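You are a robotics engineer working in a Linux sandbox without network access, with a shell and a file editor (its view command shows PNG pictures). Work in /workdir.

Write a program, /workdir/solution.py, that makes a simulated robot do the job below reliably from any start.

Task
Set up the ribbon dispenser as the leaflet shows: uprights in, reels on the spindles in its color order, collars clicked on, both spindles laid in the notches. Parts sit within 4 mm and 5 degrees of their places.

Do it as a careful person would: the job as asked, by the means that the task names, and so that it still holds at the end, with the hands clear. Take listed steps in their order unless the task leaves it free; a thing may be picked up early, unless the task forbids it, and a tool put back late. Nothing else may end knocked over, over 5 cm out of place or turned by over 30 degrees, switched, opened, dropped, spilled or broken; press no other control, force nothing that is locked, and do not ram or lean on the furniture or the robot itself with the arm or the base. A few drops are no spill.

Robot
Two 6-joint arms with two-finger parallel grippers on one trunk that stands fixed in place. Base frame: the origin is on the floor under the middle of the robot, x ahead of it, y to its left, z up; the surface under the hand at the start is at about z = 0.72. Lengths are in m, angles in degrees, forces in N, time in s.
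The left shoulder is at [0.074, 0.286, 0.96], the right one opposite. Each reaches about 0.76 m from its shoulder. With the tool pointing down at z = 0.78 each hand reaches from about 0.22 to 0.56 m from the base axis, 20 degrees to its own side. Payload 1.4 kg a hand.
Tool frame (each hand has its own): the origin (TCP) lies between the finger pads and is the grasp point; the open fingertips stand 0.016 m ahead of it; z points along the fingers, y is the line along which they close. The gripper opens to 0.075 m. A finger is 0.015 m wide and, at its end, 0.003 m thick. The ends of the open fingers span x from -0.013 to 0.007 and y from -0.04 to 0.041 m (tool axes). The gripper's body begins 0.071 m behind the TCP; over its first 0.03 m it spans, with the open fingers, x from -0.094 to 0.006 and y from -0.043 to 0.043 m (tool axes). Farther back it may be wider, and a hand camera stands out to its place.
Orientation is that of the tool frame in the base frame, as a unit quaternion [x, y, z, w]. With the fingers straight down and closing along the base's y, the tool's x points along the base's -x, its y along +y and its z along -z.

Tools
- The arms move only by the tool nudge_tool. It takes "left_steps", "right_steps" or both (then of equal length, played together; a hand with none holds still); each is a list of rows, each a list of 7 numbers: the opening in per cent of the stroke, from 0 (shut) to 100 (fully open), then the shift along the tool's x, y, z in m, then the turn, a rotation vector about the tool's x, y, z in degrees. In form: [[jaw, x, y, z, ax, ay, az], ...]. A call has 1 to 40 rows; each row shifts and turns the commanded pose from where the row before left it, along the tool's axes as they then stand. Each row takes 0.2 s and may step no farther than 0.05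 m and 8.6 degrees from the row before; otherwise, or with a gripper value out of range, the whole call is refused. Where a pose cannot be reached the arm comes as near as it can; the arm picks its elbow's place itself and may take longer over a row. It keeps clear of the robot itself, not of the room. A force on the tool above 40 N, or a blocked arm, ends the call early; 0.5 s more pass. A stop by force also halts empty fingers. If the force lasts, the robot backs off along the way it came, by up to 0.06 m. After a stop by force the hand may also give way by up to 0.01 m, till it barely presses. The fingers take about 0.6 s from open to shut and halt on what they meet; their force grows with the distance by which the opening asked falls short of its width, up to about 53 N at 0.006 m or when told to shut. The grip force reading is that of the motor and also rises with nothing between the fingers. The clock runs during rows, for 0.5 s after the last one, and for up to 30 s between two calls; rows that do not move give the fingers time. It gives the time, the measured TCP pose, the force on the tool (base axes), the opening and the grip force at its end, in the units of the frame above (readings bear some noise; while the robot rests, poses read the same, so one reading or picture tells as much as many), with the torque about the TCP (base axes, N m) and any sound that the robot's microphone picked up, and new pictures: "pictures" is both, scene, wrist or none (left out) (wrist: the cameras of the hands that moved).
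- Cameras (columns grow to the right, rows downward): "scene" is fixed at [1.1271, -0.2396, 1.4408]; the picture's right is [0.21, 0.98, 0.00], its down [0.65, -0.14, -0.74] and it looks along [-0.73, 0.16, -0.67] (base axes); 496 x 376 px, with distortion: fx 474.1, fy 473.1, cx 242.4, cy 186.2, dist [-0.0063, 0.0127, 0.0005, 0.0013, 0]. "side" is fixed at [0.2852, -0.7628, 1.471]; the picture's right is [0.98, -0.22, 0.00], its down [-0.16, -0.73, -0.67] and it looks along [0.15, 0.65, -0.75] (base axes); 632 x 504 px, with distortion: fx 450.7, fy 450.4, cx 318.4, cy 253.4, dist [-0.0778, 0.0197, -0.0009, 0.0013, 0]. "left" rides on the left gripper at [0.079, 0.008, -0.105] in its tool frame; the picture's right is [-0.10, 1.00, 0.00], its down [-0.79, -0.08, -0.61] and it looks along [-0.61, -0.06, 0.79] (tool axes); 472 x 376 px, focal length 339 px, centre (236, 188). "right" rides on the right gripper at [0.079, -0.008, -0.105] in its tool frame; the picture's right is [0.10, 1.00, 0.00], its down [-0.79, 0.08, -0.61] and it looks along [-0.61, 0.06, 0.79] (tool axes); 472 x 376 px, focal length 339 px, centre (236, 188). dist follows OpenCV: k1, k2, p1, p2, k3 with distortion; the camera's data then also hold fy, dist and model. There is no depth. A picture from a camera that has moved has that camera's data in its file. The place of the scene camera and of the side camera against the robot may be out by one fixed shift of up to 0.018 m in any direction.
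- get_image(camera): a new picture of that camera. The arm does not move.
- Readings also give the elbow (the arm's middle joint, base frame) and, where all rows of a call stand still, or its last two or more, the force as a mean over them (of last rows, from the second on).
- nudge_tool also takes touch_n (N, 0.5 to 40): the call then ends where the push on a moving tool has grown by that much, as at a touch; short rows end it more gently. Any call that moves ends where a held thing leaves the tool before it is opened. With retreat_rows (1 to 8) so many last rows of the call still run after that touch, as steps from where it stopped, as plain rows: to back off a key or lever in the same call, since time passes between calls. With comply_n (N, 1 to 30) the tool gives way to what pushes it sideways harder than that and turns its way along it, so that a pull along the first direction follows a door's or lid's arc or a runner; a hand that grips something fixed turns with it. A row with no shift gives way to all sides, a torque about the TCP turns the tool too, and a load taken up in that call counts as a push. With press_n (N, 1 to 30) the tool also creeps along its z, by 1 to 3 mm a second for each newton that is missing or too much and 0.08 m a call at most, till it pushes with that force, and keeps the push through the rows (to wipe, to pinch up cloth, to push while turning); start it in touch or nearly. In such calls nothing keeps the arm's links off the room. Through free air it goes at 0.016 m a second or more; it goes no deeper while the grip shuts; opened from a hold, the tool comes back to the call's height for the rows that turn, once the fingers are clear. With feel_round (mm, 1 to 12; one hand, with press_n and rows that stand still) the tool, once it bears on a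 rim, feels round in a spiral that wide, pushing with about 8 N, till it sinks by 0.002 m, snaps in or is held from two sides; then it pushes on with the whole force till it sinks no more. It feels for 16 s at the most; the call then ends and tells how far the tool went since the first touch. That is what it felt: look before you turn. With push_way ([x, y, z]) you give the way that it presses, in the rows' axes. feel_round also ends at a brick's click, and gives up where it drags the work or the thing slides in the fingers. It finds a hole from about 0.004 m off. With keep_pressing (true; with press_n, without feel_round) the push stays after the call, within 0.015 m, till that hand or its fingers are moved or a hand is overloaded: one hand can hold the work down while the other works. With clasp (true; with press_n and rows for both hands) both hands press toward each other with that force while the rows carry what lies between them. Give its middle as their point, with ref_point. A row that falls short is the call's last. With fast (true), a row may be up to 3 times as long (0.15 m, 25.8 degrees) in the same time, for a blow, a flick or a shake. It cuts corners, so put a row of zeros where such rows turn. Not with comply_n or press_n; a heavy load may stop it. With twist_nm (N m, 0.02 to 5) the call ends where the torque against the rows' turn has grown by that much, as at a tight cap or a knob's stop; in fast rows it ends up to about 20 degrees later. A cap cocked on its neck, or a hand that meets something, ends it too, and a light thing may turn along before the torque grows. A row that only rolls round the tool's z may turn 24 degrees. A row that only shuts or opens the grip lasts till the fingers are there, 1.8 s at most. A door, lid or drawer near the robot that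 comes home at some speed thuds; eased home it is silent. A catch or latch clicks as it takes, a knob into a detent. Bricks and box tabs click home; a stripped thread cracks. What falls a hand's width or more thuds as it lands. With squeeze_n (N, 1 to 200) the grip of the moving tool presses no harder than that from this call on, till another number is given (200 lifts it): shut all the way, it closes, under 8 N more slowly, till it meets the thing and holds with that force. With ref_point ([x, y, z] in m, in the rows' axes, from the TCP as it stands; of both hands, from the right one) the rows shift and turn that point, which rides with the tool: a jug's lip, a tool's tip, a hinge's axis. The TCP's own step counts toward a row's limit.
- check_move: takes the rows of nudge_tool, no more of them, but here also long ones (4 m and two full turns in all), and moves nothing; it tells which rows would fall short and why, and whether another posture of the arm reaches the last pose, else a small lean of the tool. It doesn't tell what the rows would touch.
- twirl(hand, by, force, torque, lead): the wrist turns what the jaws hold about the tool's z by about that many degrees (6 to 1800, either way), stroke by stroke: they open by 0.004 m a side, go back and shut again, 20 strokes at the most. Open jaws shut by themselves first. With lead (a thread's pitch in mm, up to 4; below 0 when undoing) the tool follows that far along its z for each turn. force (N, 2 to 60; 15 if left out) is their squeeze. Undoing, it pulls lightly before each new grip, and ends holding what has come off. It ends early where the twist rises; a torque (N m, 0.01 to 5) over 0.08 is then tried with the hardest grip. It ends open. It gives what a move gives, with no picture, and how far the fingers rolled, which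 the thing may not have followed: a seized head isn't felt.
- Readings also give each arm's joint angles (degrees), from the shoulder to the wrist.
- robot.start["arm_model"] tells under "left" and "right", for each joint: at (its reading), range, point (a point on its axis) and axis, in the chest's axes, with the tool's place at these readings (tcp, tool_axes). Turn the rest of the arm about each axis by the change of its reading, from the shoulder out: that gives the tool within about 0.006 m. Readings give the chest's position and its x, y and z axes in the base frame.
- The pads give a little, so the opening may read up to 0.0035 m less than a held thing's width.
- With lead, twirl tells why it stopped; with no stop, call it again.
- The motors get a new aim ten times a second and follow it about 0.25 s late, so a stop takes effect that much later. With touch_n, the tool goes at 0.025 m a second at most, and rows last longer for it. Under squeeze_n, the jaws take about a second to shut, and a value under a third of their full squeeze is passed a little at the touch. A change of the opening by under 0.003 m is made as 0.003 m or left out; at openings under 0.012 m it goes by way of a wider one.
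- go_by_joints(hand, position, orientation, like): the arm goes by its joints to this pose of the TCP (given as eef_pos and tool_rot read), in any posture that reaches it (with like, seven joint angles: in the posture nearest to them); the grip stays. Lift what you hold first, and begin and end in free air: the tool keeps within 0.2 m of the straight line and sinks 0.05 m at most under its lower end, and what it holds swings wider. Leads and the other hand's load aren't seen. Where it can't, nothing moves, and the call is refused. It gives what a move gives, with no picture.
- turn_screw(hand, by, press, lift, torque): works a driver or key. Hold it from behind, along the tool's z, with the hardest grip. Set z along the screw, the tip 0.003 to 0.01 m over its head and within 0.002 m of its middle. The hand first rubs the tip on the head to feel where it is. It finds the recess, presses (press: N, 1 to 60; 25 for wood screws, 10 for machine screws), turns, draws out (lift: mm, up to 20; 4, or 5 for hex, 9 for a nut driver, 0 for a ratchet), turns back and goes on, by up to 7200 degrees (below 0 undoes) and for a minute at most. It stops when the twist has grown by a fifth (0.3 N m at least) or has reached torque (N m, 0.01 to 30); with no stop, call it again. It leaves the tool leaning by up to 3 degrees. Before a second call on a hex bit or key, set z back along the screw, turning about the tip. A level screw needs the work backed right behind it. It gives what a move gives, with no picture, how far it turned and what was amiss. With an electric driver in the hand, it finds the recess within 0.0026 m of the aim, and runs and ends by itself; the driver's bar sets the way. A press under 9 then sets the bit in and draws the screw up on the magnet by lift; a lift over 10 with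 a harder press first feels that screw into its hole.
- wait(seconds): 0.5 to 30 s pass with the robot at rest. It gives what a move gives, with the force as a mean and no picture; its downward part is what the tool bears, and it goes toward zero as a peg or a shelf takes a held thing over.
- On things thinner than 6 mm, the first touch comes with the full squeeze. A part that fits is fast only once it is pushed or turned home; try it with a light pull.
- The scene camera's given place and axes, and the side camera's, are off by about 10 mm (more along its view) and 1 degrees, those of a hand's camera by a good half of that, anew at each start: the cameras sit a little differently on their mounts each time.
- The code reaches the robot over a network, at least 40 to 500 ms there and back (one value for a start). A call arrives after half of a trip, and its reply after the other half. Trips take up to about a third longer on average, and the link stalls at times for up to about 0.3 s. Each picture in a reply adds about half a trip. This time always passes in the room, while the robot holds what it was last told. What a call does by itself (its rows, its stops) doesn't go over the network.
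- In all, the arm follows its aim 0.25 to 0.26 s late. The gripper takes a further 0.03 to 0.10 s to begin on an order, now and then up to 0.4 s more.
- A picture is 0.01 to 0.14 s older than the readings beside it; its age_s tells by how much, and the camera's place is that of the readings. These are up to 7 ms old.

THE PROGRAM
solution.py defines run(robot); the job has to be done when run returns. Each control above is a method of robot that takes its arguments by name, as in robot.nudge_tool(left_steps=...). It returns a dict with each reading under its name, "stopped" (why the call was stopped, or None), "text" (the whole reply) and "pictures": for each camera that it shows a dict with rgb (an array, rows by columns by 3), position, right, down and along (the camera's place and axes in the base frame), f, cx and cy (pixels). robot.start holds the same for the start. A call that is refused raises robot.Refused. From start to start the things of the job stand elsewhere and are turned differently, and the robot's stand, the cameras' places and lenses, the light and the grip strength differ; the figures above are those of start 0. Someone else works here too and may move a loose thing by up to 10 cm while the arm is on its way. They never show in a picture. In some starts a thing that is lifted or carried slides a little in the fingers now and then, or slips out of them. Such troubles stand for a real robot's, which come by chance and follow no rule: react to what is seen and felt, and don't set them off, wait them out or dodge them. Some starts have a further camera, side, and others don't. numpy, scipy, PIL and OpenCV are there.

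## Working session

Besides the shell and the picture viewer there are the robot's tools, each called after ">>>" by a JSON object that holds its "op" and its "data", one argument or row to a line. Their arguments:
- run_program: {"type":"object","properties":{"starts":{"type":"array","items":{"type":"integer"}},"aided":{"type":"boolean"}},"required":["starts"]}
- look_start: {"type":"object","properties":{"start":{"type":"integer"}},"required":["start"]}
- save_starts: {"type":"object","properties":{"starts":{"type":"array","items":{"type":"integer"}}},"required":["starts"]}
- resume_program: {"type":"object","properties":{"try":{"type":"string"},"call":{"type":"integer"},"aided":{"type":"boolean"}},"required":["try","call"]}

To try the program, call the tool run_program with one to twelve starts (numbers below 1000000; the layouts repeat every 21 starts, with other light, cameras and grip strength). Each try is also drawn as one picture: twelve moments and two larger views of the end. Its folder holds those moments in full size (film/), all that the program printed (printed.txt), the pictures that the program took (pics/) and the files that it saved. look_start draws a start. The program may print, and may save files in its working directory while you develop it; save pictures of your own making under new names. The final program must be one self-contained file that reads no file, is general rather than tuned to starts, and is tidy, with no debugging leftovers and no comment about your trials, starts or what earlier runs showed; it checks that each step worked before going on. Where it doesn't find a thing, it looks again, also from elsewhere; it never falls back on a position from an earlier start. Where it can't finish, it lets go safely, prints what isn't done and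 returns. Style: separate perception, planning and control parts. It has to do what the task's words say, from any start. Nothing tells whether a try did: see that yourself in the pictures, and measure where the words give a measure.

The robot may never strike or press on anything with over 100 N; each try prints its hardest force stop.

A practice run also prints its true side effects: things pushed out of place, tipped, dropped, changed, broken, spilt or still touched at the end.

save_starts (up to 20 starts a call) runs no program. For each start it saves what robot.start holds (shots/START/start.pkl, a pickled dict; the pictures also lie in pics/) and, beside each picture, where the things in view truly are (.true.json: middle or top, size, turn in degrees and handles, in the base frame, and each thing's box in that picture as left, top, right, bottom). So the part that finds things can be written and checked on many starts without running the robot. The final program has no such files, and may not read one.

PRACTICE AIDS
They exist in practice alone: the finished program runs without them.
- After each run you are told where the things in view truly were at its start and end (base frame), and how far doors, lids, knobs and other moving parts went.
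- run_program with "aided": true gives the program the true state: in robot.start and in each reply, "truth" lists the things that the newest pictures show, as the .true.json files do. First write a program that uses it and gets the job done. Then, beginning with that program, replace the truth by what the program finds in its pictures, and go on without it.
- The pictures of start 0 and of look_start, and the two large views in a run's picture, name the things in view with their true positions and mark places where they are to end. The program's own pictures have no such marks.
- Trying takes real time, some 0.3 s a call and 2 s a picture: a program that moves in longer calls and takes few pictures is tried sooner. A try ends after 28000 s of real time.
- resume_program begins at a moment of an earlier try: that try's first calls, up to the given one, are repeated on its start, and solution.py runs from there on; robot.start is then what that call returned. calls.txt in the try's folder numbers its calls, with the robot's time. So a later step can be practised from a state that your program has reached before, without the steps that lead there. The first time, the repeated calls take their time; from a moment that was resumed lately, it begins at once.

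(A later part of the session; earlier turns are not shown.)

```bash
cd /workdir && cat src/a_geometry.py src/b_kit.py
```

```text
"""Sets up the ribbon dispenser: uprights in, reels and collars on the spindles, spindles in the notches.

The file has five parts: models (of the robot and of the kit), perception, planning, control and the job itself.
Lengths are in metres, angles in radians, poses are 4 x 4 matrices, and a small motion is a "twist": three shifts
and a rotation vector.
"""
import copy
import itertools

import cv2
import numpy as np
from scipy import ndimage
from scipy.sparse.csgraph import dijkstra
from scipy.spatial.distance import cdist
from scipy.spatial.transform import Rotation

MM = 1e-3
DEG = np.pi / 180
X, Y, Z = np.eye(3)
TABLE = 0.72
HANDS = ("left", "right")


class Failure(Exception):
    """A step did not work."""


class NoWay(Failure):
    """An arm cannot get to a pose; it has not moved."""


# ======================================================================================================================
# Models: poses
# ======================================================================================================================

def shift(offset):
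    """Pose(s) that only translate."""
    offset = np.asarray(offset, float)
    pose = np.tile(np.eye(4), offset.shape[:-1] + (1, 1))
    pose[..., :3, 3] = offset
    return pose


def turn(axis, angle):
    """Pose(s) that only rotate about a unit axis."""
    angle = np.asarray(angle, float)[..., None, None]
    cross = np.zeros((4, 4))
    cross[:3, :3] = np.cross(np.eye(3), axis)
    return np.eye(4) + np.sin(angle) * cross + (1 - np.cos(angle)) * (cross @ cross)


def from_twist(twist):
    pose = shift(twist[:3])
    pose[:3, :3] = Rotation.from_rotvec(twist[3:]).as_matrix()
    return pose


def twist_between(first, second):
    """The twist, in the axes of the first pose, that leads to the second."""
    step = np.linalg.solve(first, second)
    return np.r_[step[:3, 3], Rotation.from_matrix(step[:3, :3]).as_rotvec()]


def adjoint(pose):
    """The matrix that takes a twist in a pose's own axes to those of its parent."""
    matrix = np.zeros((6, 6))
    matrix[:3, :3] = matrix[3:, 3:] = pose[:3, :3]
    matrix[:3, 3:] = np.cross(pose[:3, 3], pose[:3, :3].T).T
    return matrix


def transform(pose, points):
    return points @ pose[:3, :3].T + pose[:3, 3]


def spread(mm, degrees):
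    """Standard deviations of a twist; each argument is one number or three."""
    return np.r_[np.ones(3) * mm * MM, np.ones(3) * degrees * DEG]


def norm(vectors):
    return np.linalg.norm(vectors, axis=-1)


def unit(vectors):
    return vectors / (norm(vectors)[..., None] + 1e-12)


def angle_between(first, second):
    return np.arccos(np.clip(np.sum(unit(first) * unit(second), axis=-1), -1, 1))


def degrees_from(first, last, step):
    return np.arange(first, last + step / 2, step) * DEG


inverse = np.linalg.inv


# ======================================================================================================================
# Models: the robot
# ======================================================================================================================

STROKE = 0.075
SHOULDER_OFFSET, UPPER_ARM, FOREARM, WRIST = 0.02, 0.264, 0.2523, 0.074
ELBOW_CRANK = 13.755 * DEG
TOOL_OFFSET = np.array([0.044, 0.0, 0.1663])
# Boxes round the pedestal, the beam that carries the arms and the mast.
TRUNK = (((-0.1, -0.09, 0.0), (0.09, 0.09, 0.8)), ((-0.1, -0.44, 0.785), (0.16, 0.44, 0.856)),
         ((-0.1, -0.05, 0.8), (0.01, 0.05, 2.0)))

# The outline of the finger on the tool's +y side as its hand's camera sees it: up the back, over the tip and down the
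# far edge of the pad. y counts from the pad.
FINGER_OUTLINE = np.array([[6.56, 25.45, -55.98], [6.24, 7.47, -12.21], [6.27, 2.85, 13.66], [6.22, 0.43, 16.43],
                           [-7.36, -0.29, 13.13], [-57.9, 2.55, -45.05]]) * MM
# Cross-sections of a finger: z, least x, thickness. The greatest x is FINGER_FRONT all the way.
FINGER_SECTIONS = np.array([[16, -7, 2.8], [8, -12, 4], [0, -19, 5.4], [-12, -29, 7.5], [-24, -40, 12.5],
                            [-38, -52, 18], [-50, -70, 23], [-58, -92, 26], [-72, -92, 26]]) * MM
FINGER_FRONT, FINGER_TIP = 6.5 * MM, 16.4 * MM


class Kinematics:
    """The nominal geometry of one arm. A posture is its six moving joints; most methods take stacks of them."""

    def __init__(self, hand, start):
        model = start["arm_model"][hand]
        self.side = 1.0 if hand == "right" else -1.0
        self.root = np.array(start["chest position"]) + np.r_[model["point"][0][:2], 0.0]
        self.low, self.high = np.delete(model["range"], 2, axis=0).T * DEG
        self.axes = np.array([self.side * Z, Y, Y, Y, self.side * X, self.side * Z])
        self.zeros = np.array([0, 0, -ELBOW_CRANK, ELBOW_CRANK, -np.pi / 2, 0])
        self.links = shift([self.root, SHOULDER_OFFSET * X, UPPER_ARM * Z, FOREARM * Z, WRIST * Z, 0 * Z, TOOL_OFFSET])

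    def frames(self, posture, links=None):
        """The frames behind the six joints, and the tool's."""
        links = self.links if links is None else links
        frames = [np.eye(4)]
        for joint in range(6):
            frames.append(frames[-1] @ links[joint] @ turn(self.axes[joint], posture[..., joint] + self.zeros[joint]))
        return np.stack(frames[1:] + [frames[-1] @ links[6]], axis=-3)

    def tool(self, posture):
        return self.frames(posture)[..., 6, :, :]

    def solve(self, tool, stretch=1.0):
        """The elbow-up posture(s) for tool pose(s); not a number where the arm would have to stretch further."""
        axes = tool[..., :3, :3]
        wrist = tool[..., :3, 3] - axes @ TOOL_OFFSET - self.root
        bearing = np.arctan2(wrist[..., 1], wrist[..., 0])
        rest = turn(Z, -bearing)[..., :3, :3] @ axes
        pitch = np.arctan2(rest[..., 0, 2], rest[..., 2, 2]) % (2 * np.pi)
        yaw = -np.arcsin(np.clip(rest[..., 1, 2], -1, 1))
        roll = np.arctan2(rest[..., 1, 0], rest[..., 1, 1])
        out = norm(wrist[..., :2]) - SHOULDER_OFFSET - WRIST * np.sin(pitch)
        up = wrist[..., 2] - WRIST * np.cos(pitch)
        cosine = (out ** 2 + up ** 2 - UPPER_ARM ** 2 - FOREARM ** 2) / (2 * UPPER_ARM * FOREARM)
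        bend = np.arccos(np.clip(cosine, -1, 1))
        shoulder = np.arctan2(out, up) - np.arctan2(FOREARM * np.sin(bend), UPPER_ARM + FOREARM * np.cos(bend))
        elbow = bend + ELBOW_CRANK
        posture = np.stack([self.side * bearing, shoulder, elbow, pitch - shoulder - elbow,
                            np.pi / 2 + self.side * yaw, self.side * roll], axis=-1)
        return np.where((np.abs(cosine) < stretch)[..., None], posture, np.nan)

    def leeway(self, posture):
        """How far a posture is from the joints' stops and from those where the arm loses a freedom."""
        low = np.maximum(self.low, np.array([-100, -55, 24, -88, 10, -118]) * DEG)
        high = np.minimum(self.high, np.array([100, 110, 165, 88, 170, 118]) * DEG)
        return np.nan_to_num(np.minimum(posture - low, high - posture).min(axis=-1), nan=-1.0)

    def gravity(self, frames):
        """The torque of the arm's own weight about each joint, roughly."""
        masses = ((1, 1.4, UPPER_ARM / 2 * Z), (2, 1.0, FOREARM / 2 * Z), (3, 0.5, np.array([-0.04, 0, 0.06])),
                  (4, 0.4, 0 * Z), (5, 0.7, np.array([0.006, 0, 0.08])))
        torques = np.zeros(6)
        for link, mass, middle in masses:
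            levers = transform(frames[link], middle) - frames[:link + 1, :3, 3]
            axes = np.einsum("jab,jb->ja", frames[:link + 1, :3, :3], self.axes[:link + 1])
            torques[:link + 1] += np.sum(np.cross(levers, -9.81 * mass * Z) * axes, axis=1)
        return torques

    def balls(self, opening):
        """Balls that cover the arm: rows of frame number, x, y, z and radius."""
        rows = [[0, 0, 0, -0.06, 0.045]] + [[1, 0, 0, z, 0.042] for z in np.linspace(0, UPPER_ARM, 7)]
        rows += [[2, -0.058 * (1 - t), 0, FOREARM * t, 0.04] for t in np.linspace(0, 1, 7)]
        rows += [[3, -0.02, 0, 0.035, 0.033], [3, -0.066, 0, 0.07, 0.041], [4, 0, 0, 0, 0.035], [4, 0, 0, 0.03, 0.033]]
        rows += [[6, -0.044, 0, -0.11, 0.033], [6, -0.08, 0, -0.105, 0.021], [6, 0.09, -0.009 * self.side, -0.118, 0.021]]
        rows += [[6, x, -0.005 * self.side, -0.125, 0.011] for x in np.linspace(-0.005, 0.06, 5)]
        rows += [[6, x, y, -0.081, 0.013] for x in np.linspace(-0.083, -0.005, 5) for y in np.linspace(-0.04, 0.04, 5)]
        for z, back, thickness in FINGER_SECTIONS:
            radius = thickness / 2
            count = int((FINGER_FRONT - back) / max(0.8 * thickness, 0.007)) + 2
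            rows += [[6, x, sign * (opening / 2 + radius), min(z, FINGER_TIP - radius), radius] for sign in (-1, 1)
                     for x in np.linspace(back + radius, FINGER_FRONT - radius, count)]
        return np.array(rows)


def trunk_distance(points):
    return np.min([norm(np.maximum(np.maximum(low - points, points - high), 0)) for low, high in TRUNK], axis=0)


def place_balls(frames, balls):
    """The centres of an arm's balls, given its frames."""
    centres = np.empty(frames.shape[:-3] + (len(balls), 3))
    for link in np.unique(balls[:, 0]).astype(int):
        frame, mine = frames[..., link, :3, :], balls[:, 0] == link
        centres[..., mine, :] = balls[mine, 1:4] @ frame[..., :3].swapaxes(-1, -2) + frame[..., None, :, 3]
    return centres


# ======================================================================================================================
# Models: the kit
# ======================================================================================================================

# The leaflet's colour order, from each spindle's head to its collar: first the back spindle, then the front one.
COLOUR_ORDER = (("orange", "yellow", "green", "teal", "blue"), ("red", "pink", "white", "purple", "black"))
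# The colour of each reel's label, relative to that of its card rim.
LABEL_TINTS = {"red": (0.75, 0.27, 0.31), "pink": (1.01, 0.74, 0.93), "white": (1.07, 1.1, 1.18),
               "purple": (0.56, 0.39, 0.8), "black": (0.22, 0.22, 0.23), "orange": (0.94, 0.6, 0.31),
               "yellow": (1.04, 0.97, 0.41), "green": (0.28, 0.55, 0.36), "teal": (0.28, 0.68, 0.76),
               "blue": (0.27, 0.39, 0.78)}
# The tones of the parts and ribbons against the table's: the logarithms of brightness, red over green and green over
# blue, each with its spread.
TONES = {"table": ((0, 0, 0), (0.35, 0.045, 0.06)), "base": ((-0.04, 0.17, 0.22), (0.3, 0.06, 0.08)),
         "stand": ((-0.45, -0.21, -0.3), (0.35, 0.06, 0.08)), "collar": ((0, 0.05, 0.52), (0.6, 0.07, 0.16)),
         "upright": ((0.7, -0.12, -0.14), (0.25, 0.05, 0.06)), "spindle": ((0.25, -0.14, -0.18), (0.4, 0.05, 0.07)),
         "red": ((-0.6, 1.1, -0.16), (0.45, 0.35, 0.12)), "pink": ((0.1, 0.34, -0.28), (0.4, 0.1, 0.08)),
         "white": ((0.25, -0.09, -0.11), (0.4, 0.03, 0.04)), "purple": ((-0.5, 0.34, -0.8), (0.45, 0.14, 0.25)),
         "black": ((-1.3, -0.02, -0.06), (0.5, 0.06, 0.09)), "orange": ((-0.3, 0.47, 0.7), (0.45, 0.13, 0.27)),
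         "yellow": ((0, 0.05, 1.0), (0.45, 0.06, 0.32)), "green": ((-0.65, -0.7, 0.42), (0.5, 0.25, 0.18)),
         "teal": ((-0.45, -0.9, -0.15), (0.5, 0.33, 0.07)), "blue": ((-0.55, -0.4, -0.76), (0.5, 0.18, 0.2))}

BASE_LENGTH, BASE_WIDTH, BASE_HEIGHT = 0.22, 0.16, 0.022
SLOT_OFFSET, SLOT_LENGTH, SLOT_WIDTH = 0.0835, 0.101, 0.0106
UPRIGHT_LENGTH, UPRIGHT_THICKNESS, UPRIGHT_HEIGHT = 0.13, 0.01, 0.078
TENON_LENGTH, TENON_HEIGHT = 0.1, 0.016
NOTCH_OFFSET, NOTCH_WIDTH, NOTCH_DEPTH, NOTCH_MOUTH, NOTCH_FLARE = 0.038, 0.0104, 0.023, 0.0183, 0.008
RACK_LENGTH, RACK_WIDTH, RACK_PITCH, RACK_FLOOR, RACK_HEIGHT = 0.09, 0.08, 0.044, 0.006, 0.02
STAND_SIDE, STAND_HEIGHT, STAND_BORE = 0.07, 0.0265, 0.0055
REEL_RADIUS, REEL_HEIGHT, REEL_BORE, LABEL_INNER, LABEL_OUTER = 0.029, 0.026, 0.0076, 0.013, 0.025
COLLAR_RADIUS, COLLAR_HEIGHT, COLLAR_BORE = 0.0157, 0.012, 0.0055
SPINDLE_LENGTH, STUB_LENGTH, HEAD_HEIGHT, ROD_LENGTH = 0.189, 0.0193, 0.008, 0.134
PIN_RADIUS, HEAD_RADIUS, ROD_RADIUS = 0.004, 0.016, 0.005
ROD_START = STUB_LENGTH + HEAD_HEIGHT
ROD_END = ROD_START + ROD_LENGTH
RIBBON_RADIUS = 0.027
LEAFLET_WIDTH, LEAFLET_SLOPE = 0.42, np.tan(70 * DEG)
SPINDLE_SLANT = np.arctan((HEAD_RADIUS - PIN_RADIUS) / (SPINDLE_LENGTH - PIN_RADIUS - ROD_START))
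EDGE_STEP = 3.5 * MM
SPINS, HALF_TURNS = turn(Z, degrees_from(0, 345, 15)), turn(Z, [0, np.pi])


def box(low, high):
    """A convex solid as rows of outward normal and offset; all solids have fourteen rows."""
    faces = np.c_[np.r_[np.eye(3), -np.eye(3)], np.r_[-np.array(high), low]]
    return np.resize(faces, (14, 4))


def drum(radius, bottom, top):
    angles = np.arange(12) * np.pi / 6
    wall = np.c_[np.cos(angles), np.sin(angles), np.zeros(12), np.full(12, -0.966 * radius)]
    return np.r_[wall, [[0, 0, 1, -top], [0, 0, -1, bottom]]]


def line_edge(start, end, brighter=(0, 0, 0)):
    """Samples of a straight edge: rows of point, piece of the edge and way to its brighter side (zero if unknown)."""
    start, end = np.array(start, float), np.array(end, float)
    count = max(1, int(norm(end - start) / EDGE_STEP))
    piece = (end - start) / count
    return np.c_[start + (np.arange(count)[:, None] + 0.5) * piece, np.tile(np.r_[piece, brighter], (count, 1))]


def round_edge(radius, height, brighter_outside=0):
    count = max(14, int(2 * np.pi * radius / EDGE_STEP))
    outward = turn(Z, np.arange(count) * 2 * np.pi / count)[:, :3, 0]
    return np.c_[outward * radius + height * Z, np.cross(Z, outward) * 2 * np.pi * radius / count,
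                 outward * brighter_outside]


def square_edge(middle, length, width, brighter_outside=0):
    corners = np.array(middle) + np.array([[1, -1, 0], [1, 1, 0], [-1, 1, 0], [-1, -1, 0]]) * [length / 2, width / 2, 0]
    return np.concatenate([line_edge(a, b, unit(np.cross(b - a, Z)) * brighter_outside)
                           for a, b in zip(corners, np.roll(corners, -1, axis=0))])


def pinch(height, pitch, depth):
    """A grasp in a part's frame. The point `depth` ahead of the TCP lies on the part's axis at the given height, the
    fingers close along y, and they point `pitch` away from straight down."""
    return shift(height * Z) @ turn(Y, np.pi - pitch) @ shift(-depth * Z)


def low_grasps(depth):
    """Grasps that keep the fingertips just off the surface under a part."""
    return np.array([pinch(3 * MM + (FINGER_TIP - depth) * np.cos(pitch) + 7 * MM * abs(np.sin(pitch)), pitch, depth)
                     for pitch in np.r_[degrees_from(-80, 0, 10), degrees_from(8, 72, 4)]])


class Grip:
    """How a part is held: how wide it is between the fingers, how hard it is squeezed, the grasps to choose from, and
    how far the fingers may open. A grip with a drawback is taken only where the others are poor."""

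    def __init__(self, width, squeeze, grasps, widest=STROKE, drawback=0.0):
        self.width, self.squeeze, self.grasps, self.widest, self.drawback = width, squeeze, np.array(grasps), widest, drawback

    def opening(self, gap):
        return min(self.widest, self.width + 2 * gap)


class Shape:
    """A kind of part, with its origin under its middle and z up. Drums (radius, bottom, top) lie on the z axis;
    symmetries are the motions that leave it looking the same."""

    def __init__(self, kind, edges, boxes=(), drums=(), grips=(), symmetries=(np.eye(4),)):
        self.kind, self.drums, self.grips, self.symmetries = kind, drums, grips, np.array(symmetries)
        self.fixed_edges = np.concatenate(edges)
        self.solids = np.array([box(*corners) for corners in boxes] + [drum(*sizes) for sizes in drums])
        points = np.concatenate([self.fixed_edges] + [self.flanks(eye) for eye in (X, Y)])[:, :3]
        points = points[np.argsort(-norm(points[:, :2]), kind="stable")]
        self.skin = points[np.unique(np.round(points / 0.014), axis=0, return_index=True)[1]]
        self.middle = (points.min(axis=0) + points.max(axis=0)) / 2 * Z
        self.radius = norm(points - self.middle).max()

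    def flanks(self, eye):
        """The outline of the drums' walls as seen from a point."""
        edges = [np.zeros((0, 9))]
        for radius, bottom, top in self.drums:
            grazing = np.arccos(min(1.0, radius / (norm(eye[:2]) + 1e-9)))
            for foot in radius * turn(Z, np.arctan2(eye[1], eye[0]) + np.array([-grazing, grazing]))[:, :3, 0]:
                edges.append(line_edge(foot + bottom * Z, foot + top * Z))
        return np.concatenate(edges)

    def edges(self, eye):
        return np.r_[self.fixed_edges, self.flanks(eye)]


def base_shape():
    top = BASE_HEIGHT * Z
    edges = [square_edge(top, BASE_LENGTH, BASE_WIDTH), square_edge(0 * Z, BASE_LENGTH, BASE_WIDTH)[::4]]
    edges += [square_edge(top + sign * SLOT_OFFSET * X, SLOT_WIDTH, SLOT_LENGTH, 1) for sign in (-1, 1)]
    half = np.array([BASE_LENGTH, BASE_WIDTH, 0]) / 2
    return Shape("base", edges, boxes=[(-half, half + top)])


def stand_shape():
    top = STAND_HEIGHT * Z
    half = np.array([STAND_SIDE, STAND_SIDE, 0]) / 2
    edges = [square_edge(top, STAND_SIDE, STAND_SIDE), square_edge(0 * Z, STAND_SIDE, STAND_SIDE)[::2],
             round_edge(STAND_BORE, STAND_HEIGHT, 1)]
    edges += [line_edge(half * [a, b, 0], half * [a, b, 0] + top) for a in (-1, 1) for b in (-1, 1)]
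    return Shape("stand", edges, boxes=[(-half, half + top)])


def upright_shape():
    end, top, side, floor = UPRIGHT_LENGTH / 2, UPRIGHT_HEIGHT, UPRIGHT_THICKNESS / 2, UPRIGHT_HEIGHT - NOTCH_DEPTH
    inner, outer = NOTCH_OFFSET - NOTCH_WIDTH / 2, NOTCH_OFFSET + NOTCH_WIDTH / 2
    inner_lip, outer_lip = NOTCH_OFFSET - NOTCH_MOUTH / 2, NOTCH_OFFSET + NOTCH_MOUTH / 2
    half = [(TENON_LENGTH / 2, 0), (TENON_LENGTH / 2, TENON_HEIGHT), (end, TENON_HEIGHT), (end, top), (outer_lip, top),
            (outer, top - NOTCH_FLARE), (outer, floor), (inner, floor), (inner, top - NOTCH_FLARE), (inner_lip, top)]
    profile = np.array([[x, 0, z] for x, z in half] + [[-x, 0, z] for x, z in half[::-1]])
    edges = [line_edge(a + y * Y, b + y * Y) for a, b in zip(profile, np.roll(profile, -1, axis=0)) for y in (-side, side)]
    edges += [line_edge(corner - side * Y, corner + side * Y) for corner in profile if corner[2] == top]
    spans = [(-TENON_LENGTH / 2, TENON_LENGTH / 2, 0, floor), (-end, end, TENON_HEIGHT, floor),
             (-end, -outer_lip, TENON_HEIGHT, top), (-inner_lip, inner_lip, TENON_HEIGHT, top),
             (outer_lip, end, TENON_HEIGHT, top)]
    by_faces = Grip(UPRIGHT_THICKNESS, 200, [pinch(top - 0.018, pitch, 0) for pitch in degrees_from(-50, 50, 10)])
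    by_notches = Grip(2 * inner, 200, shift(floor * Z) @ turn(Z, np.pi / 2) @ low_grasps(11 * MM), 2 * inner + 7 * MM, 1.0)
    boxes = [((a, -side, c), (b, side, d)) for a, b, c, d in spans]
    return Shape("upright", edges, boxes, (), [by_faces, by_notches], HALF_TURNS)


def reel_shape(label_shows):
    rings = [(REEL_BORE, 1), (REEL_RADIUS, -1)] + [(LABEL_INNER, -1), (LABEL_OUTER, 1)] * label_shows
    edges = [round_edge(radius, height, side) for radius, side in rings for height in (0, REEL_HEIGHT)]
    card = 1.5 * MM
    drums = [(REEL_RADIUS, 0, card), (RIBBON_RADIUS, 0, REEL_HEIGHT), (REEL_RADIUS, REEL_HEIGHT - card, REEL_HEIGHT)]
    flip = shift(REEL_HEIGHT * Z) @ turn(X, np.pi)
    return Shape("reel", edges, (), drums, [Grip(2 * REEL_RADIUS, 25, low_grasps(2 * MM))], np.r_[SPINS, flip @ SPINS])


def collar_shape():
    edges = [round_edge(radius, height) for radius in (COLLAR_BORE, COLLAR_RADIUS) for height in (0, COLLAR_HEIGHT)]
    grip = Grip(2 * COLLAR_RADIUS, 200, low_grasps(9 * MM))
    return Shape("collar", edges, (), [(COLLAR_RADIUS, 0, COLLAR_HEIGHT)], [grip], SPINS)


def spindle_shape():
    edges = [round_edge(HEAD_RADIUS, STUB_LENGTH), round_edge(HEAD_RADIUS, ROD_START), round_edge(PIN_RADIUS, 0),
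             round_edge(PIN_RADIUS / 2, SPINDLE_LENGTH - 0.5 * MM)]
    drums = [(PIN_RADIUS, 0, STUB_LENGTH), (HEAD_RADIUS, STUB_LENGTH, ROD_START), (ROD_RADIUS, ROD_START, ROD_END),
             (PIN_RADIUS, ROD_END, SPINDLE_LENGTH - 3 * MM)]
    grasps = []
    for height in (0.05, 0.07, 0.085, 0.1, 0.115, 0.13):
        room = HEAD_RADIUS - (height - ROD_START) * np.sin(SPINDLE_SLANT) - 2 * MM
        for pitch in np.r_[degrees_from(-140, -40, 10), degrees_from(40, 140, 10)]:
            overshoot = (room - 5 * MM * abs(np.cos(pitch))) / abs(np.sin(pitch))
            grasps.append(pinch(height, pitch, FINGER_TIP - overshoot))
    return Shape("spindle", edges, (), drums, [Grip(2 * ROD_RADIUS, 200, grasps)], SPINS)


def hook_grip(shape):
    """The shut fingertips set in the mouth of a disc's bore, to drag it."""
    return Grip(0.0, 200, [pinch(2 * shape.middle[2] - 2 * MM, pitch, FINGER_TIP - 2 * MM) @ turn(Z, roll)
                           for pitch in degrees_from(25, 65, 8) for roll in degrees_from(-110, 110, 22)], 0.0)


def rack_shape():
    half = np.array([RACK_LENGTH, RACK_WIDTH, 0]) / 2
    return Shape("rack", [square_edge(RACK_HEIGHT * Z, RACK_LENGTH, RACK_WIDTH)], boxes=[(-half, half + RACK_HEIGHT * Z)])


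BASE, STAND, UPRIGHT, COLLAR, SPINDLE = base_shape(), stand_shape(), upright_shape(), collar_shape(), spindle_shape()
REEL, WHITE_REEL, RACK = reel_shape(True), reel_shape(False), rack_shape()
IN_STAND = shift((STAND_HEIGHT - STUB_LENGTH) * Z)
ON_ITS_SIDE = turn(Y, np.pi / 2 + SPINDLE_SLANT) @ shift(-SPINDLE.middle)
ON_ITS_SIDE[2, 3] += HEAD_RADIUS * np.cos(SPINDLE_SLANT) - (SPINDLE.middle[2] - ROD_START) * np.sin(SPINDLE_SLANT)
# The ways in which parts rest on the table, as laid out and after a fall: the pose, the height of the outline as seen
# from above, the turns to try, and how sure the pose is once that outline has been found.
RESTS = {"base": (np.eye(4), BASE_HEIGHT, degrees_from(-180, -3, 3), spread([2, 2, 0.1], [0.05, 0.05, 2])),
         "stand": (np.eye(4), STAND_HEIGHT, degrees_from(0, 85, 5), spread([3, 3, 0.1], [0.05, 0.05, 4])),
         "reel": (np.eye(4), REEL_HEIGHT, [0.0], spread([4, 4, 0.1], 0.1)),
         "collar": (np.eye(4), COLLAR_HEIGHT, [0.0], spread([2, 2, 0.1], 0.1)),
         "upright": (shift(RACK_FLOOR * Z), RACK_FLOOR + UPRIGHT_HEIGHT, degrees_from(0, 177, 3),
                     spread([3, 3, 0.2], [0.7, 0.2, 2])),
         "spindle": (ON_ITS_SIDE, 0.012, degrees_from(0, 357, 3), spread([4, 2, 5], [2, 3, 0]))}
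FALLEN = {shape.kind: (shift(height * Z) @ turn(X, np.pi / 2) @ shift(-shape.middle), 1.4 * height, yaws,
                       spread([4, 1, 4], [1, 8, 1]))
          for shape, height, yaws in ((REEL, REEL_RADIUS, degrees_from(0, 170, 10)),
                                      (COLLAR, COLLAR_RADIUS, degrees_from(0, 170, 10)),
                                      (UPRIGHT, UPRIGHT_THICKNESS / 2, degrees_from(0, 356, 4)))}
# A full spindle is carried by its middle reel.
FULL_SPINDLE_GRIP = Grip(2 * REEL_RADIUS, 35, [pinch(ROD_START + 2.5 * REEL_HEIGHT, sign * pitch, 2 * MM)
                                               for sign in (1, -1) for pitch in degrees_from(40, 140, 10)])
```

```bash
cd /workdir && cat src/c_estimate.py
```

```text
# ======================================================================================================================
# Perception: one estimate of the arms' errors, the cameras' places and the parts' poses
# ======================================================================================================================

class Estimate:
    """The joint uncertainty of all that is estimated, kept by a Kalman filter. Each owner keeps its own mean."""

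    def __init__(self):
        self.cov = np.zeros((0, 0))
        self.owners = []

    def enrol(self, owner, sigmas):
        known = len(self.cov)
        self.cov = np.pad(self.cov, (0, len(sigmas)))
        self.owners.append(owner)
        span = slice(known, len(self.cov))
        self.forget(span, sigmas)
        return span

    def forget(self, span, sigmas):
        self.cov[span] = self.cov[:, span] = 0
        self.cov[span, span] = np.diag(np.square(sigmas))

    def widen(self, span, block):
        """A Jacobian with respect to one owner's errors as one with respect to all."""
        full = np.zeros((6, len(self.cov)))
        full[:, span] = block
        return full

    def update(self, jacobian, residual, noise):
        gain = self.cov @ jacobian.T @ inverse(jacobian @ self.cov @ jacobian.T + noise)
        keep = np.eye(len(self.cov)) - gain @ jacobian
        self.cov = keep @ self.cov @ keep.T + gain @ noise @ gain.T
        step = gain @ residual
        for owner in self.owners:
            owner.correct(step[owner.span])


class Stance:
    """What an arm reads at one moment; slack tells to which side its first joint's play hangs."""

    def __init__(self, hand, reply, slack):
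        self.posture = np.delete(reply[hand + "_joint angles"], 2) * DEG
        self.tool = shift(reply[hand + "_eef_pos"])
        self.tool[:3, :3] = Rotation.from_quat(reply[hand + "_tool_rot"]).as_matrix()
        self.opening = reply[hand + "_width"]
        self.force = np.array(reply[hand + "_ft_force"])
        self.slack = slack


class Arm:
    """Where an arm truly is. Its errors: a twist for each link; sag, play and a passing drift for each joint."""

    SAG, PLAY, DRIFT = slice(42, 48), slice(48, 54), slice(54, 60)
    DRIFT_SIZE = np.array([0.06, 0.05, 0.07, 0.1, 0.1, 0.12]) * DEG

    def __init__(self, hand, start, estimate):
        self.hand, self.estimate = hand, estimate
        self.model = Kinematics(hand, start)
        self.stance = Stance(hand, start, 0.0)
        self.errors = np.r_[np.zeros(42), [0, 0.05, 0.05, 0.2, 0.2, 0.2], np.full(6, 0.12), np.zeros(6)] * DEG
        links = [spread(0.7 if joint else 4, 0.45 + np.abs(axis) * zero_error)
                 for joint, (axis, zero_error) in enumerate(zip(self.model.axes, (0.7, 0.4, 0.4, 1.5, 2, 2)))]
        self.sigmas = np.concatenate(links + [spread(0.8, 0.5), np.array([0, 0.04, 0.05, 0.2, 0.3, 0.3]) * DEG,
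                                              np.full(6, 0.06 * DEG), self.DRIFT_SIZE])
        self.span = estimate.enrol(self, self.sigmas)
        self.mount = inverse(self.stance.tool) @ given_pose(start["pictures"][hand])

    def correct(self, step):
        self.errors = self.errors + step

    def read(self, reply):
        stance = Stance(self.hand, reply, self.stance.slack)
        travel = stance.posture - self.stance.posture
        stance.slack = np.clip(stance.slack - travel[0] / (0.15 * DEG), -1, 1)
        self.stance = stance
        self.fade_drift(np.exp(-norm(travel) / (40 * DEG)))

    def fade_drift(self, kept):
        drift = np.arange(self.span.start, self.span.stop)[self.DRIFT]
        self.errors[self.DRIFT] *= kept
        self.estimate.cov[drift] *= kept
        self.estimate.cov[:, drift] *= kept
        self.estimate.cov[drift, drift] += (1 - kept ** 2) * self.DRIFT_SIZE ** 2

    def loads(self, posture, slack):
        """Each joint's torque, and the side to which its play hangs."""
        torques = self.model.gravity(self.model.frames(posture))
        return torques, np.r_[slack, np.tanh(torques[1:] / [0.3, 0.3, 0.1, 0.08, 0.02])]

    def true_frames(self, posture, slack):
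        torques, sides = self.loads(posture, slack)
        links = self.model.links @ np.array([from_twist(twist) for twist in self.errors[:42].reshape(7, 6)])
        bent = posture + self.errors[self.SAG] * torques + self.errors[self.PLAY] * sides + self.errors[self.DRIFT]
        return self.model.frames(bent, links), links

    def pose(self, stance=None):
        """The tool's true pose."""
        stance = stance or self.stance
        frames, _ = self.true_frames(stance.posture, stance.slack)
        return frames[6] @ inverse(self.model.tool(stance.posture)) @ stance.tool

    def jacobian(self, stance=None):
        stance = stance or self.stance
        frames, links = self.true_frames(stance.posture, stance.slack)
        seats = [adjoint(before @ link) for before, link in zip([np.eye(4), *frames[:6]], links)]
        joints = np.array([seat[:, 3:] @ axis for seat, axis in zip(seats, self.model.axes)]).T
        torques, sides = self.loads(stance.posture, stance.slack)
        return self.estimate.widen(self.span, np.hstack(seats + [joints * torques, joints * sides, joints]))

    def zero_errors(self):
        """By about how much each joint stands beyond its reading."""
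        return np.sum(self.errors[:36].reshape(6, 6)[:, 3:] * self.model.axes, axis=1)

    def reading_for(self, tool, slack=0.0):
        """The posture that the motors read when the tool truly has this pose, or comes as near to it as it can."""
        low, high = np.maximum(self.model.low, [-9, -9, 21 * DEG, -9, -9, -9]), self.model.high
        posture = np.clip(self.model.solve(tool, np.inf) - self.zero_errors(), low, high)
        for _ in range(4):
            frames, _ = self.true_frames(posture, slack)
            joints = np.array([adjoint(inverse(frames[6]) @ frame)[:, 3:] @ axis
                               for frame, axis in zip(frames, self.model.axes)]).T
            weights = np.array([1, 1, 1, 0.1, 0.1, 0.1])
            joints, error = joints * weights[:, None], twist_between(frames[6], tool) * weights
            for _ in range(2):
                step = np.linalg.solve(joints.T @ joints + 1e-6 * np.eye(6), joints.T @ error)
                joints[:, np.where(step < 0, posture <= low, posture >= high)] = 0
            posture = np.clip(posture + step.clip(-0.15, 0.15), low, high)
        return posture


class Placed:
    """Something with an uncertain pose on its parent: a hand, another thing, or (None) the room."""

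    def __init__(self, estimate, pose, sigmas):
        self.estimate, self.parent, self.local = estimate, None, pose
        self.sigmas = sigmas
        self.span = estimate.enrol(self, sigmas)

    def correct(self, step):
        self.local = self.local @ from_twist(step)

    def place(self, local, sigmas, parent=None):
        self.parent, self.local, self.sigmas = parent, local, sigmas
        self.estimate.forget(self.span, sigmas)

    def loosen(self, cov):
        self.estimate.cov[self.span, self.span] += cov

    def pose(self):
        return self.parent.pose() @ self.local if self.parent else self.local

    def jacobian(self):
        own = self.estimate.widen(self.span, adjoint(self.pose()))
        return own + self.parent.jacobian() if self.parent else own

    def rests_on(self, other):
        return self is other or self.parent is other or (isinstance(self.parent, Placed) and self.parent.rests_on(other))


class Thing(Placed):
    """A part of the kit. It is lost while its place is not known; misses counts the views in a row that should have
    shown it and did not; it is confirmed once a view has shown it where it was last put."""

    def __init__(self, estimate, name, shape):
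        super().__init__(estimate, np.eye(4), spread(1, 1))
        self.name, self.tone, self.shape, self.grips, self.grip = name, name.split()[0], shape, shape.grips, None
        self.lost, self.misses, self.confirmed, self.last_seen = True, 0, False, None

    def place(self, local, sigmas, parent=None):
        super().place(local, sigmas, parent)
        self.lost, self.misses, self.confirmed = False, 0, False

    def lose(self):
        self.place(self.pose(), self.sigmas)
        self.lost, self.last_seen = True, self.middle()

    def known(self):
        return not self.lost and (not isinstance(self.parent, Thing) or self.parent.known())

    def middle(self):
        return transform(self.pose(), self.shape.middle)

    def solids(self):
        return self.shape.solids @ inverse(self.pose())


# ======================================================================================================================
# Perception: pictures, and fitting a shape's edges to them
# ======================================================================================================================

# Brightness and two colour differences, from red, green and blue.
OPPONENTS = np.array([[0.33, 0.8, -0.45], [0.34, 0.0, 0.9], [0.33, -0.8, -0.45]], np.float32)


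def given_pose(picture):
    pose = shift(picture["position"])
    pose[:3, :3] = Rotation.from_matrix(np.c_[picture["right"], picture["down"], picture["along"]]).as_matrix()
    return pose


def sample(image, pixels, method=cv2.INTER_LINEAR, border=cv2.BORDER_REPLICATE):
    pixels = np.clip(pixels, -1e4, 1e4).astype(np.float32)
    return cv2.remap(image, pixels[..., 0], pixels[..., 1], method, borderMode=border)


class View:
    """One picture, with the camera that took it: a hand's, or one that is fixed in the room."""

    def __init__(self, picture, camera, arms):
        self.camera = camera
        self.stance = camera.stance if camera in arms else None
        self.rgb = np.ascontiguousarray(picture["rgb"])
        self.channels = cv2.GaussianBlur(self.rgb.astype(np.float32), (0, 0), 0.6) @ OPPONENTS
        logs = np.log(cv2.GaussianBlur(self.rgb.astype(np.float32), (0, 0), 0.8) + 6)
        self.tones, self.warmth = np.dstack([logs.mean(axis=2), -np.diff(logs)]), logs[..., 0] - logs[..., 2]
        self.focal = np.array([picture["f"], picture.get("fy", picture["f"])])
        self.centre = np.array([picture["cx"], picture["cy"]]) - 0.5
        self.distortion = picture.get("dist")
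        self.clear = np.pad(np.ones(np.subtract(self.rgb.shape[:2], 6), np.uint8), 3)
        for arm in arms:
            if arm is not camera:
                self.mask_arm(arm)
        self.mask_fingers()

    def pose(self):
        return self.camera.pose(self.stance) @ self.camera.mount if self.stance else self.camera.pose()

    def jacobian(self):
        return self.camera.jacobian(self.stance) if self.stance else self.camera.jacobian()

    def project(self, points):
        """Pixels of points given in the camera's frame; far outside the picture for those that it cannot see."""
        flat = np.clip(points[..., :2] / np.maximum(points[..., 2:], 1e-6), -50, 50)
        if self.distortion is not None:
            k1, k2, p1, p2, k3 = self.distortion
            x, y = flat[..., 0], flat[..., 1]
            square = x * x + y * y
            radial = 1 + square * (k1 + square * (k2 + square * k3))
            bent = np.stack([x * radial + 2 * p1 * x * y + p2 * (square + 2 * x * x),
                             y * radial + 2 * p2 * x * y + p1 * (square + 2 * y * y)], axis=-1)
            flat = np.where(square[..., None] < 1.3, bent, flat)
        return flat * self.focal + self.centre

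    def pixels(self, points):
        return self.project(transform(inverse(self.pose()), points))

    def shows(self, pixels):
        return sample(self.open, pixels, cv2.INTER_NEAREST, cv2.BORDER_CONSTANT) > 0

    def mask_arm(self, arm):
        balls = arm.model.balls(arm.stance.opening)
        centres = place_balls(inverse(self.pose()) @ arm.true_frames(arm.stance.posture, 0.0)[0], balls)
        for centre, pixel, radius in zip(centres, self.project(centres), balls[:, 4]):
            if centre[2] > 0.5 * norm(centre):
                size = (radius + 3 * MM) * self.focal[0] * norm(centre) / centre[2] ** 2
                cv2.circle(self.clear, (int(pixel[0]), int(pixel[1])), int(size) + 2, 0, -1)

    def mask_fingers(self):
        """Leave open only those pixels that show neither an arm nor the camera's own gripper."""
        self.open = self.clear.copy()
        if not self.stance:
            return
        root = np.array([[-60, 0, -75], [6.5, 0, -85], [6.5, 27, -85], [6.5, 27, -61]]) * MM
        finger = np.r_[FINGER_OUTLINE, root] + self.stance.opening / 2 * Y
        rail = np.array([[6.5, -65, -58], [6.5, 65, -58], [6.5, 65, -100], [6.5, -65, -100]]) * MM
        for outline in (finger, finger * [1, -1, 1], rail):
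            corners = self.project(transform(inverse(self.camera.mount), outline)).round().astype(np.int32)
            cv2.fillPoly(self.open, [corners], 0)
            cv2.polylines(self.open, [corners], True, 0, 7)

    def edge_strength(self, pixels, normals, signs, offsets):
        """How strong an edge is at each offset (half a pixel apart) along each normal, from 0 up."""
        offsets = np.r_[offsets[0] - [1, 0.5], offsets, offsets[-1] + [0.5, 1]]
        line = pixels[:, None] + normals[:, None] * offsets[:, None]
        along = (normals[:, ::-1] * [1, -1])[:, None]
        profiles = sum(sample(self.channels, line + along * aside, cv2.INTER_CUBIC) for aside in (-1, 0, 1)) / 3
        slope = (profiles[:, 4:] + profiles[:, 3:-1] - profiles[:, 1:-3] - profiles[:, :-4]) / 2
        strength = norm(slope) / (profiles[..., 0].mean(axis=1, keepdims=True) + 40)
        wrong_way = slope[..., 0] * signs[:, None] < 0
        return strength * np.where(wrong_way, 0.1, 1) * self.shows(line[:, 2:-2])


def hidden(eye, points, solids):
    """Which points have one of the solids between them and the eye."""
    if not len(solids):
        return np.zeros(len(points), bool)
    at_eye = solids[..., :3] @ eye + solids[..., 3] + 0.25 * MM
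    at_points = np.einsum("sfa,na->nsf", solids[..., :3], points) + solids[..., 3] + 0.25 * MM
    crossing = at_eye / np.where(at_eye == at_points, 1e-12, at_eye - at_points)
    entry = np.where(at_eye >= at_points, crossing, 0).max(axis=-1).clip(min=0)
    leaving = np.where(at_eye < at_points, crossing, 1).min(axis=-1).clip(max=1)
    return (entry < leaving).any(axis=-1)


class EdgeFit:
    """Fits a shape's pose in a camera's frame to the edges in its picture.

    Afterwards, amount tells how much of the shape's edges should show (in pairs of pixels), share how many of those
    were found, and information how well they fix the pose.
    """

    FAINT = 0.03
    # By how many pixels edges are found off their places: one by one, all together, and all together on chrome.
    SCATTER, BIAS, GLOSSY_BIAS = 0.35, 0.14, 0.3

    def __init__(self, view, shape, pose, cov, screens=()):
        self.view, self.shape, self.screens = view, shape, screens
        self.prior, self.cov = pose, cov + np.diag(spread(0.02, 0.02) ** 2)
        self.pose, self.information, self.share, self.amount = pose, np.zeros((6, 6)), 0.0, 0.0
        for width in (1.0, 0.4, 0.2):
            if self.linearise():
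                self.search(width)
        for reach in (2.5, 2.0, 2.0):
            if self.linearise():
                self.refine(reach)

    def linearise(self):
        """Find the visible edges, and how each moves across itself with the pose."""
        eye = inverse(self.pose)[:3, 3]
        edges = self.shape.edges(eye)
        edges = edges[self.view.shows(self.view.project(transform(self.pose, edges[None, :, :3])))[0]]
        edges = edges[~hidden(eye, edges[:, :3], self.shape.solids)]
        edges = edges[~hidden(np.zeros(3), transform(self.pose, edges[:, :3]), self.screens)]
        points, small = edges[:, :3], 1e-5
        self.pixels = self.view.project(transform(self.pose, points))

        def flow(motion):
            return (self.view.project(transform(self.pose, points + small * motion)) - self.pixels) / small

        pieces = flow(edges[:, 3:6])
        self.normals = unit(pieces)[:, ::-1] * [1, -1]
        self.weights = np.minimum(norm(pieces) / 2, 1.5)
        self.signs = np.sign(np.sum(flow(edges[:, 6:]) * self.normals, axis=1))
        motions = [X, Y, Z] + [np.cross(axis, points) for axis in (X, Y, Z)]
        self.slopes = np.array([np.sum(flow(motion) * self.normals, axis=1) for motion in motions]).T
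        self.amount = self.weights.sum()
        return len(points) >= 6

    def search(self, width):
        """Move to the pose under which most edges lie, by sampling poses and closing in on the best."""
        cov = self.cov * width ** 2
        reach = min(3 * np.sqrt(np.sum(self.slopes @ cov * self.slopes, axis=1).mean()), 60)
        if reach < 1.5:
            return
        offsets = np.arange(-np.ceil(reach), np.ceil(reach) + 0.1, 0.5)
        strength = self.view.edge_strength(self.pixels, self.normals, self.signs, offsets)
        strength = strength / (strength + 4 * self.FAINT)
        here, stiffness = twist_between(self.prior, self.pose), inverse(self.cov)
        rows, mean, dice = np.arange(len(strength)), np.zeros(6), np.random.default_rng(0)
        for blur in np.geomspace(max(reach / 5, 1.0), 1.0, 7):
            smooth = np.pad(ndimage.gaussian_filter1d(strength, blur, axis=1), ((0, 0), (1, 1)))
            steps = mean + dice.standard_normal((500, 6)) @ np.linalg.cholesky(cov).T
            columns = np.clip(np.rint((steps @ self.slopes.T - offsets[0]) * 2) + 1, 0, len(offsets) + 1).astype(int)
            scores = smooth[rows, columns] @ self.weights / self.amount
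            scores -= 0.002 * np.sum((here + steps) @ stiffness * (here + steps), axis=1)
            best = steps[np.argsort(-scores)[:35]]
            mean, cov = best.mean(axis=0), 1.2 * np.cov(best.T) + 0.05 * cov
        self.pose = self.pose @ from_twist(mean)

    def refine(self, reach):
        """Pull the edges onto the nearest ones in the picture."""
        offsets = np.arange(-reach, reach + 0.1, 0.5)
        strength = self.view.edge_strength(self.pixels, self.normals, self.signs, offsets)
        before, peak, after = strength[:, :-2], strength[:, 1:-1], strength[:, 2:]
        merit = np.sqrt(peak) * np.exp(-0.5 * (offsets[1:-1] / (0.7 * reach)) ** 2)
        merit *= (peak >= before) & (peak > after) & (peak > self.FAINT) & (np.minimum(before, after) > 0)
        pick = np.arange(len(merit)), merit.argmax(axis=1)
        gaps = offsets[1:-1][pick[1]] + 0.25 * (after - before)[pick] / ((2 * peak - before - after)[pick] + 1e-6)
        found = merit[pick] > 0
        gaps = np.where(found, gaps, 0)
        trust = self.weights * found / (self.SCATTER ** 2 + (0.8 * self.FAINT / (peak[pick] + 1e-6)) ** 2)
        here, stiffness, step = twist_between(self.prior, self.pose), inverse(self.cov), np.zeros(6)
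        for scale in (1.5, 1.0, 0.7, 0.6):
            weights = trust / (1 + ((gaps - self.slopes @ step) / scale) ** 2) ** 2
            self.information = self.slopes.T @ (self.slopes * weights[:, None])
            step = np.linalg.solve(self.information + stiffness, self.slopes.T @ (weights * gaps) - stiffness @ here)
        self.share = self.weights @ (found & (np.abs(gaps - self.slopes @ step) < 0.8)) / self.amount
        self.pose = self.pose @ from_twist(step)

    def surprise(self):
        """By how many standard deviations the fit lies off the expected pose."""
        step, noise = self.measurement()
        return np.sqrt(step @ np.linalg.solve(self.cov + noise, step))

    def measurement(self):
        """What the picture alone tells: the twist from the expected pose, and its covariance."""
        stiffness, step = inverse(self.cov), twist_between(self.prior, self.pose)
        noise = inverse(self.information + 0.01 * stiffness)
        bias = self.GLOSSY_BIAS if self.shape is SPINDLE else self.BIAS
        return step + noise @ stiffness @ step, (4 + self.amount * (bias / self.SCATTER) ** 2) * noise


def stripe_pairs():
    """A bare spindle mirrors the table at its sides, and shows only as a cool stripe. These are pairs of points, on the
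    stripe and beside it; each point is given across the line of sight, toward the eye and along the spindle."""
    head, tip = STUB_LENGTH + HEAD_HEIGHT / 2, SPINDLE_LENGTH
    pairs = [[[0, 0, z], [side * 0.009, 0, z]] for z in np.linspace(ROD_START + 0.012, tip - 0.006, 20) for side in (-1, 1)]
    pairs += 3 * [[[side * 0.009, 0, head], [side * 0.022, 0, head]] for side in (-1, 1)]
    pairs += [np.outer([end - way * gap, end + way * gap], Z)
              for end, way in ((0, -1), (tip, 1)) for gap in (0.003, 0.005, 0.008)]
    return np.array(pairs)


def ribbon_pairs(level):
    """Such pairs of points on and beside the ribbon of a reel that has so many others between it and the head."""
    middle, pairs = (ROD_START + (level + 0.5) * ROD_LENGTH / 5) * Z, []
    for side, gap, place in itertools.product((-1, 1), (2 * MM, 4.5 * MM), (-1, 0, 1)):
        pairs.append([middle + side * (RIBBON_RADIUS + way) * X + place * 7 * MM * Z for way in (-gap, gap)])
        pairs.append([middle + RIBBON_RADIUS * unit(0.8 * place * X + Y) + side * (REEL_HEIGHT / 2 - 2 * MM + way) * Z
                      for way in (-gap, gap)])
    return np.array(pairs)


def trace_spindle(sights, pose, cov):
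    """The pose of a spindle, near a given one, under which most pairs of points show their contrast, and the share of
    those that do; None if too few are in view. A sight is a view, an image of it, pairs and the solids that may hide them."""
    def points(view, pairs, steps):
        across, toward, along = pairs.reshape(-1, 3).T[..., None]
        axes = unit((Z + np.cross(steps[:, 3:], Z)) @ pose[:3, :3].T)[:, None]
        line = transform(pose, steps[:, :3])[:, None] + axes * along
        aside = unit(np.cross(axes, line - view.pose()[:3, 3]))
        return line + across * aside + toward * np.cross(axes, aside)

    free = [~hidden(view.pose()[:3, 3], points(view, pairs, np.zeros((1, 6)))[0, ::2], screens)
            for view, _, pairs, screens in sights]
    mean, scatter, stiffness, dice = np.zeros(6), cov, np.linalg.pinv(cov, 1e-9), np.random.default_rng(0)
    for _ in range(7):
        steps, found, amount = dice.multivariate_normal(mean, scatter, 600, check_valid="ignore"), 0.0, 0.0
        for (view, image, pairs, _), unhidden in zip(sights, free):
            pixels = view.pixels(points(view, pairs, steps))
            values, shown = sample(image, pixels), view.shows(pixels)
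            shown = shown[:, ::2] & shown[:, 1::2] & unhidden
            found = found + np.sum(np.clip(values[:, ::2] - values[:, 1::2] - 0.2, 0, 1) * shown, axis=1)
            amount = amount + shown.sum(axis=1)
        shares = found / (amount + 5)
        best = np.argsort(0.004 * np.sum(steps @ stiffness * steps, axis=1) - shares)[:40]
        mean, scatter = steps[best].mean(axis=0), 1.2 * np.cov(steps[best].T) + 0.05 * scatter
    return pose @ from_twist(mean), shares[best].mean() if amount[best].mean() > 20 else None


class Fingers:
    """The outline of a gripper's fingers at some opening, as a shape to fit."""

    solids = ()

    def __init__(self, opening):
        self.outlines = [(FINGER_OUTLINE + opening / 2 * Y) * [1, sign, 1] for sign in (1, -1)]

    def edges(self, _):
        edges = []
        for corners, outside in zip(self.outlines, (Y, -Y)):
            for start, end, brighter in zip(corners, corners[1:], (outside, outside, Z, -outside, -outside)):
                edges.append(line_edge(0.92 * start + 0.08 * end, 0.08 * start + 0.92 * end, brighter))
        return np.concatenate(edges)


def find_mount(arm, views):
    """Find where a hand's camera truly sits, from the fingers in its pictures."""
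    for view in views:
        view.open = view.clear
    tool = inverse(arm.mount)
    lever = adjoint(arm.mount)
    cov = lever @ np.diag(spread([4.5, 4.5, 8], 0.45) ** 2) @ lever.T
    fits = [EdgeFit(view, Fingers(view.stance.opening), tool, cov) for view in views]
    start = max(fits, key=lambda fit: fit.share).pose
    fits = [EdgeFit(view, Fingers(view.stance.opening), start, 0.05 * cov) for view in views]
    fits = [fit for fit in fits if fit.share > 0.5]
    information = sum(fit.information for fit in fits) + inverse(cov)
    pull = sum(fit.information @ twist_between(start, fit.pose) for fit in fits) + inverse(cov) @ twist_between(start, tool)
    arm.mount = inverse(start @ from_twist(np.linalg.solve(information, pull)))
    for view in views:
        view.mask_fingers()
```

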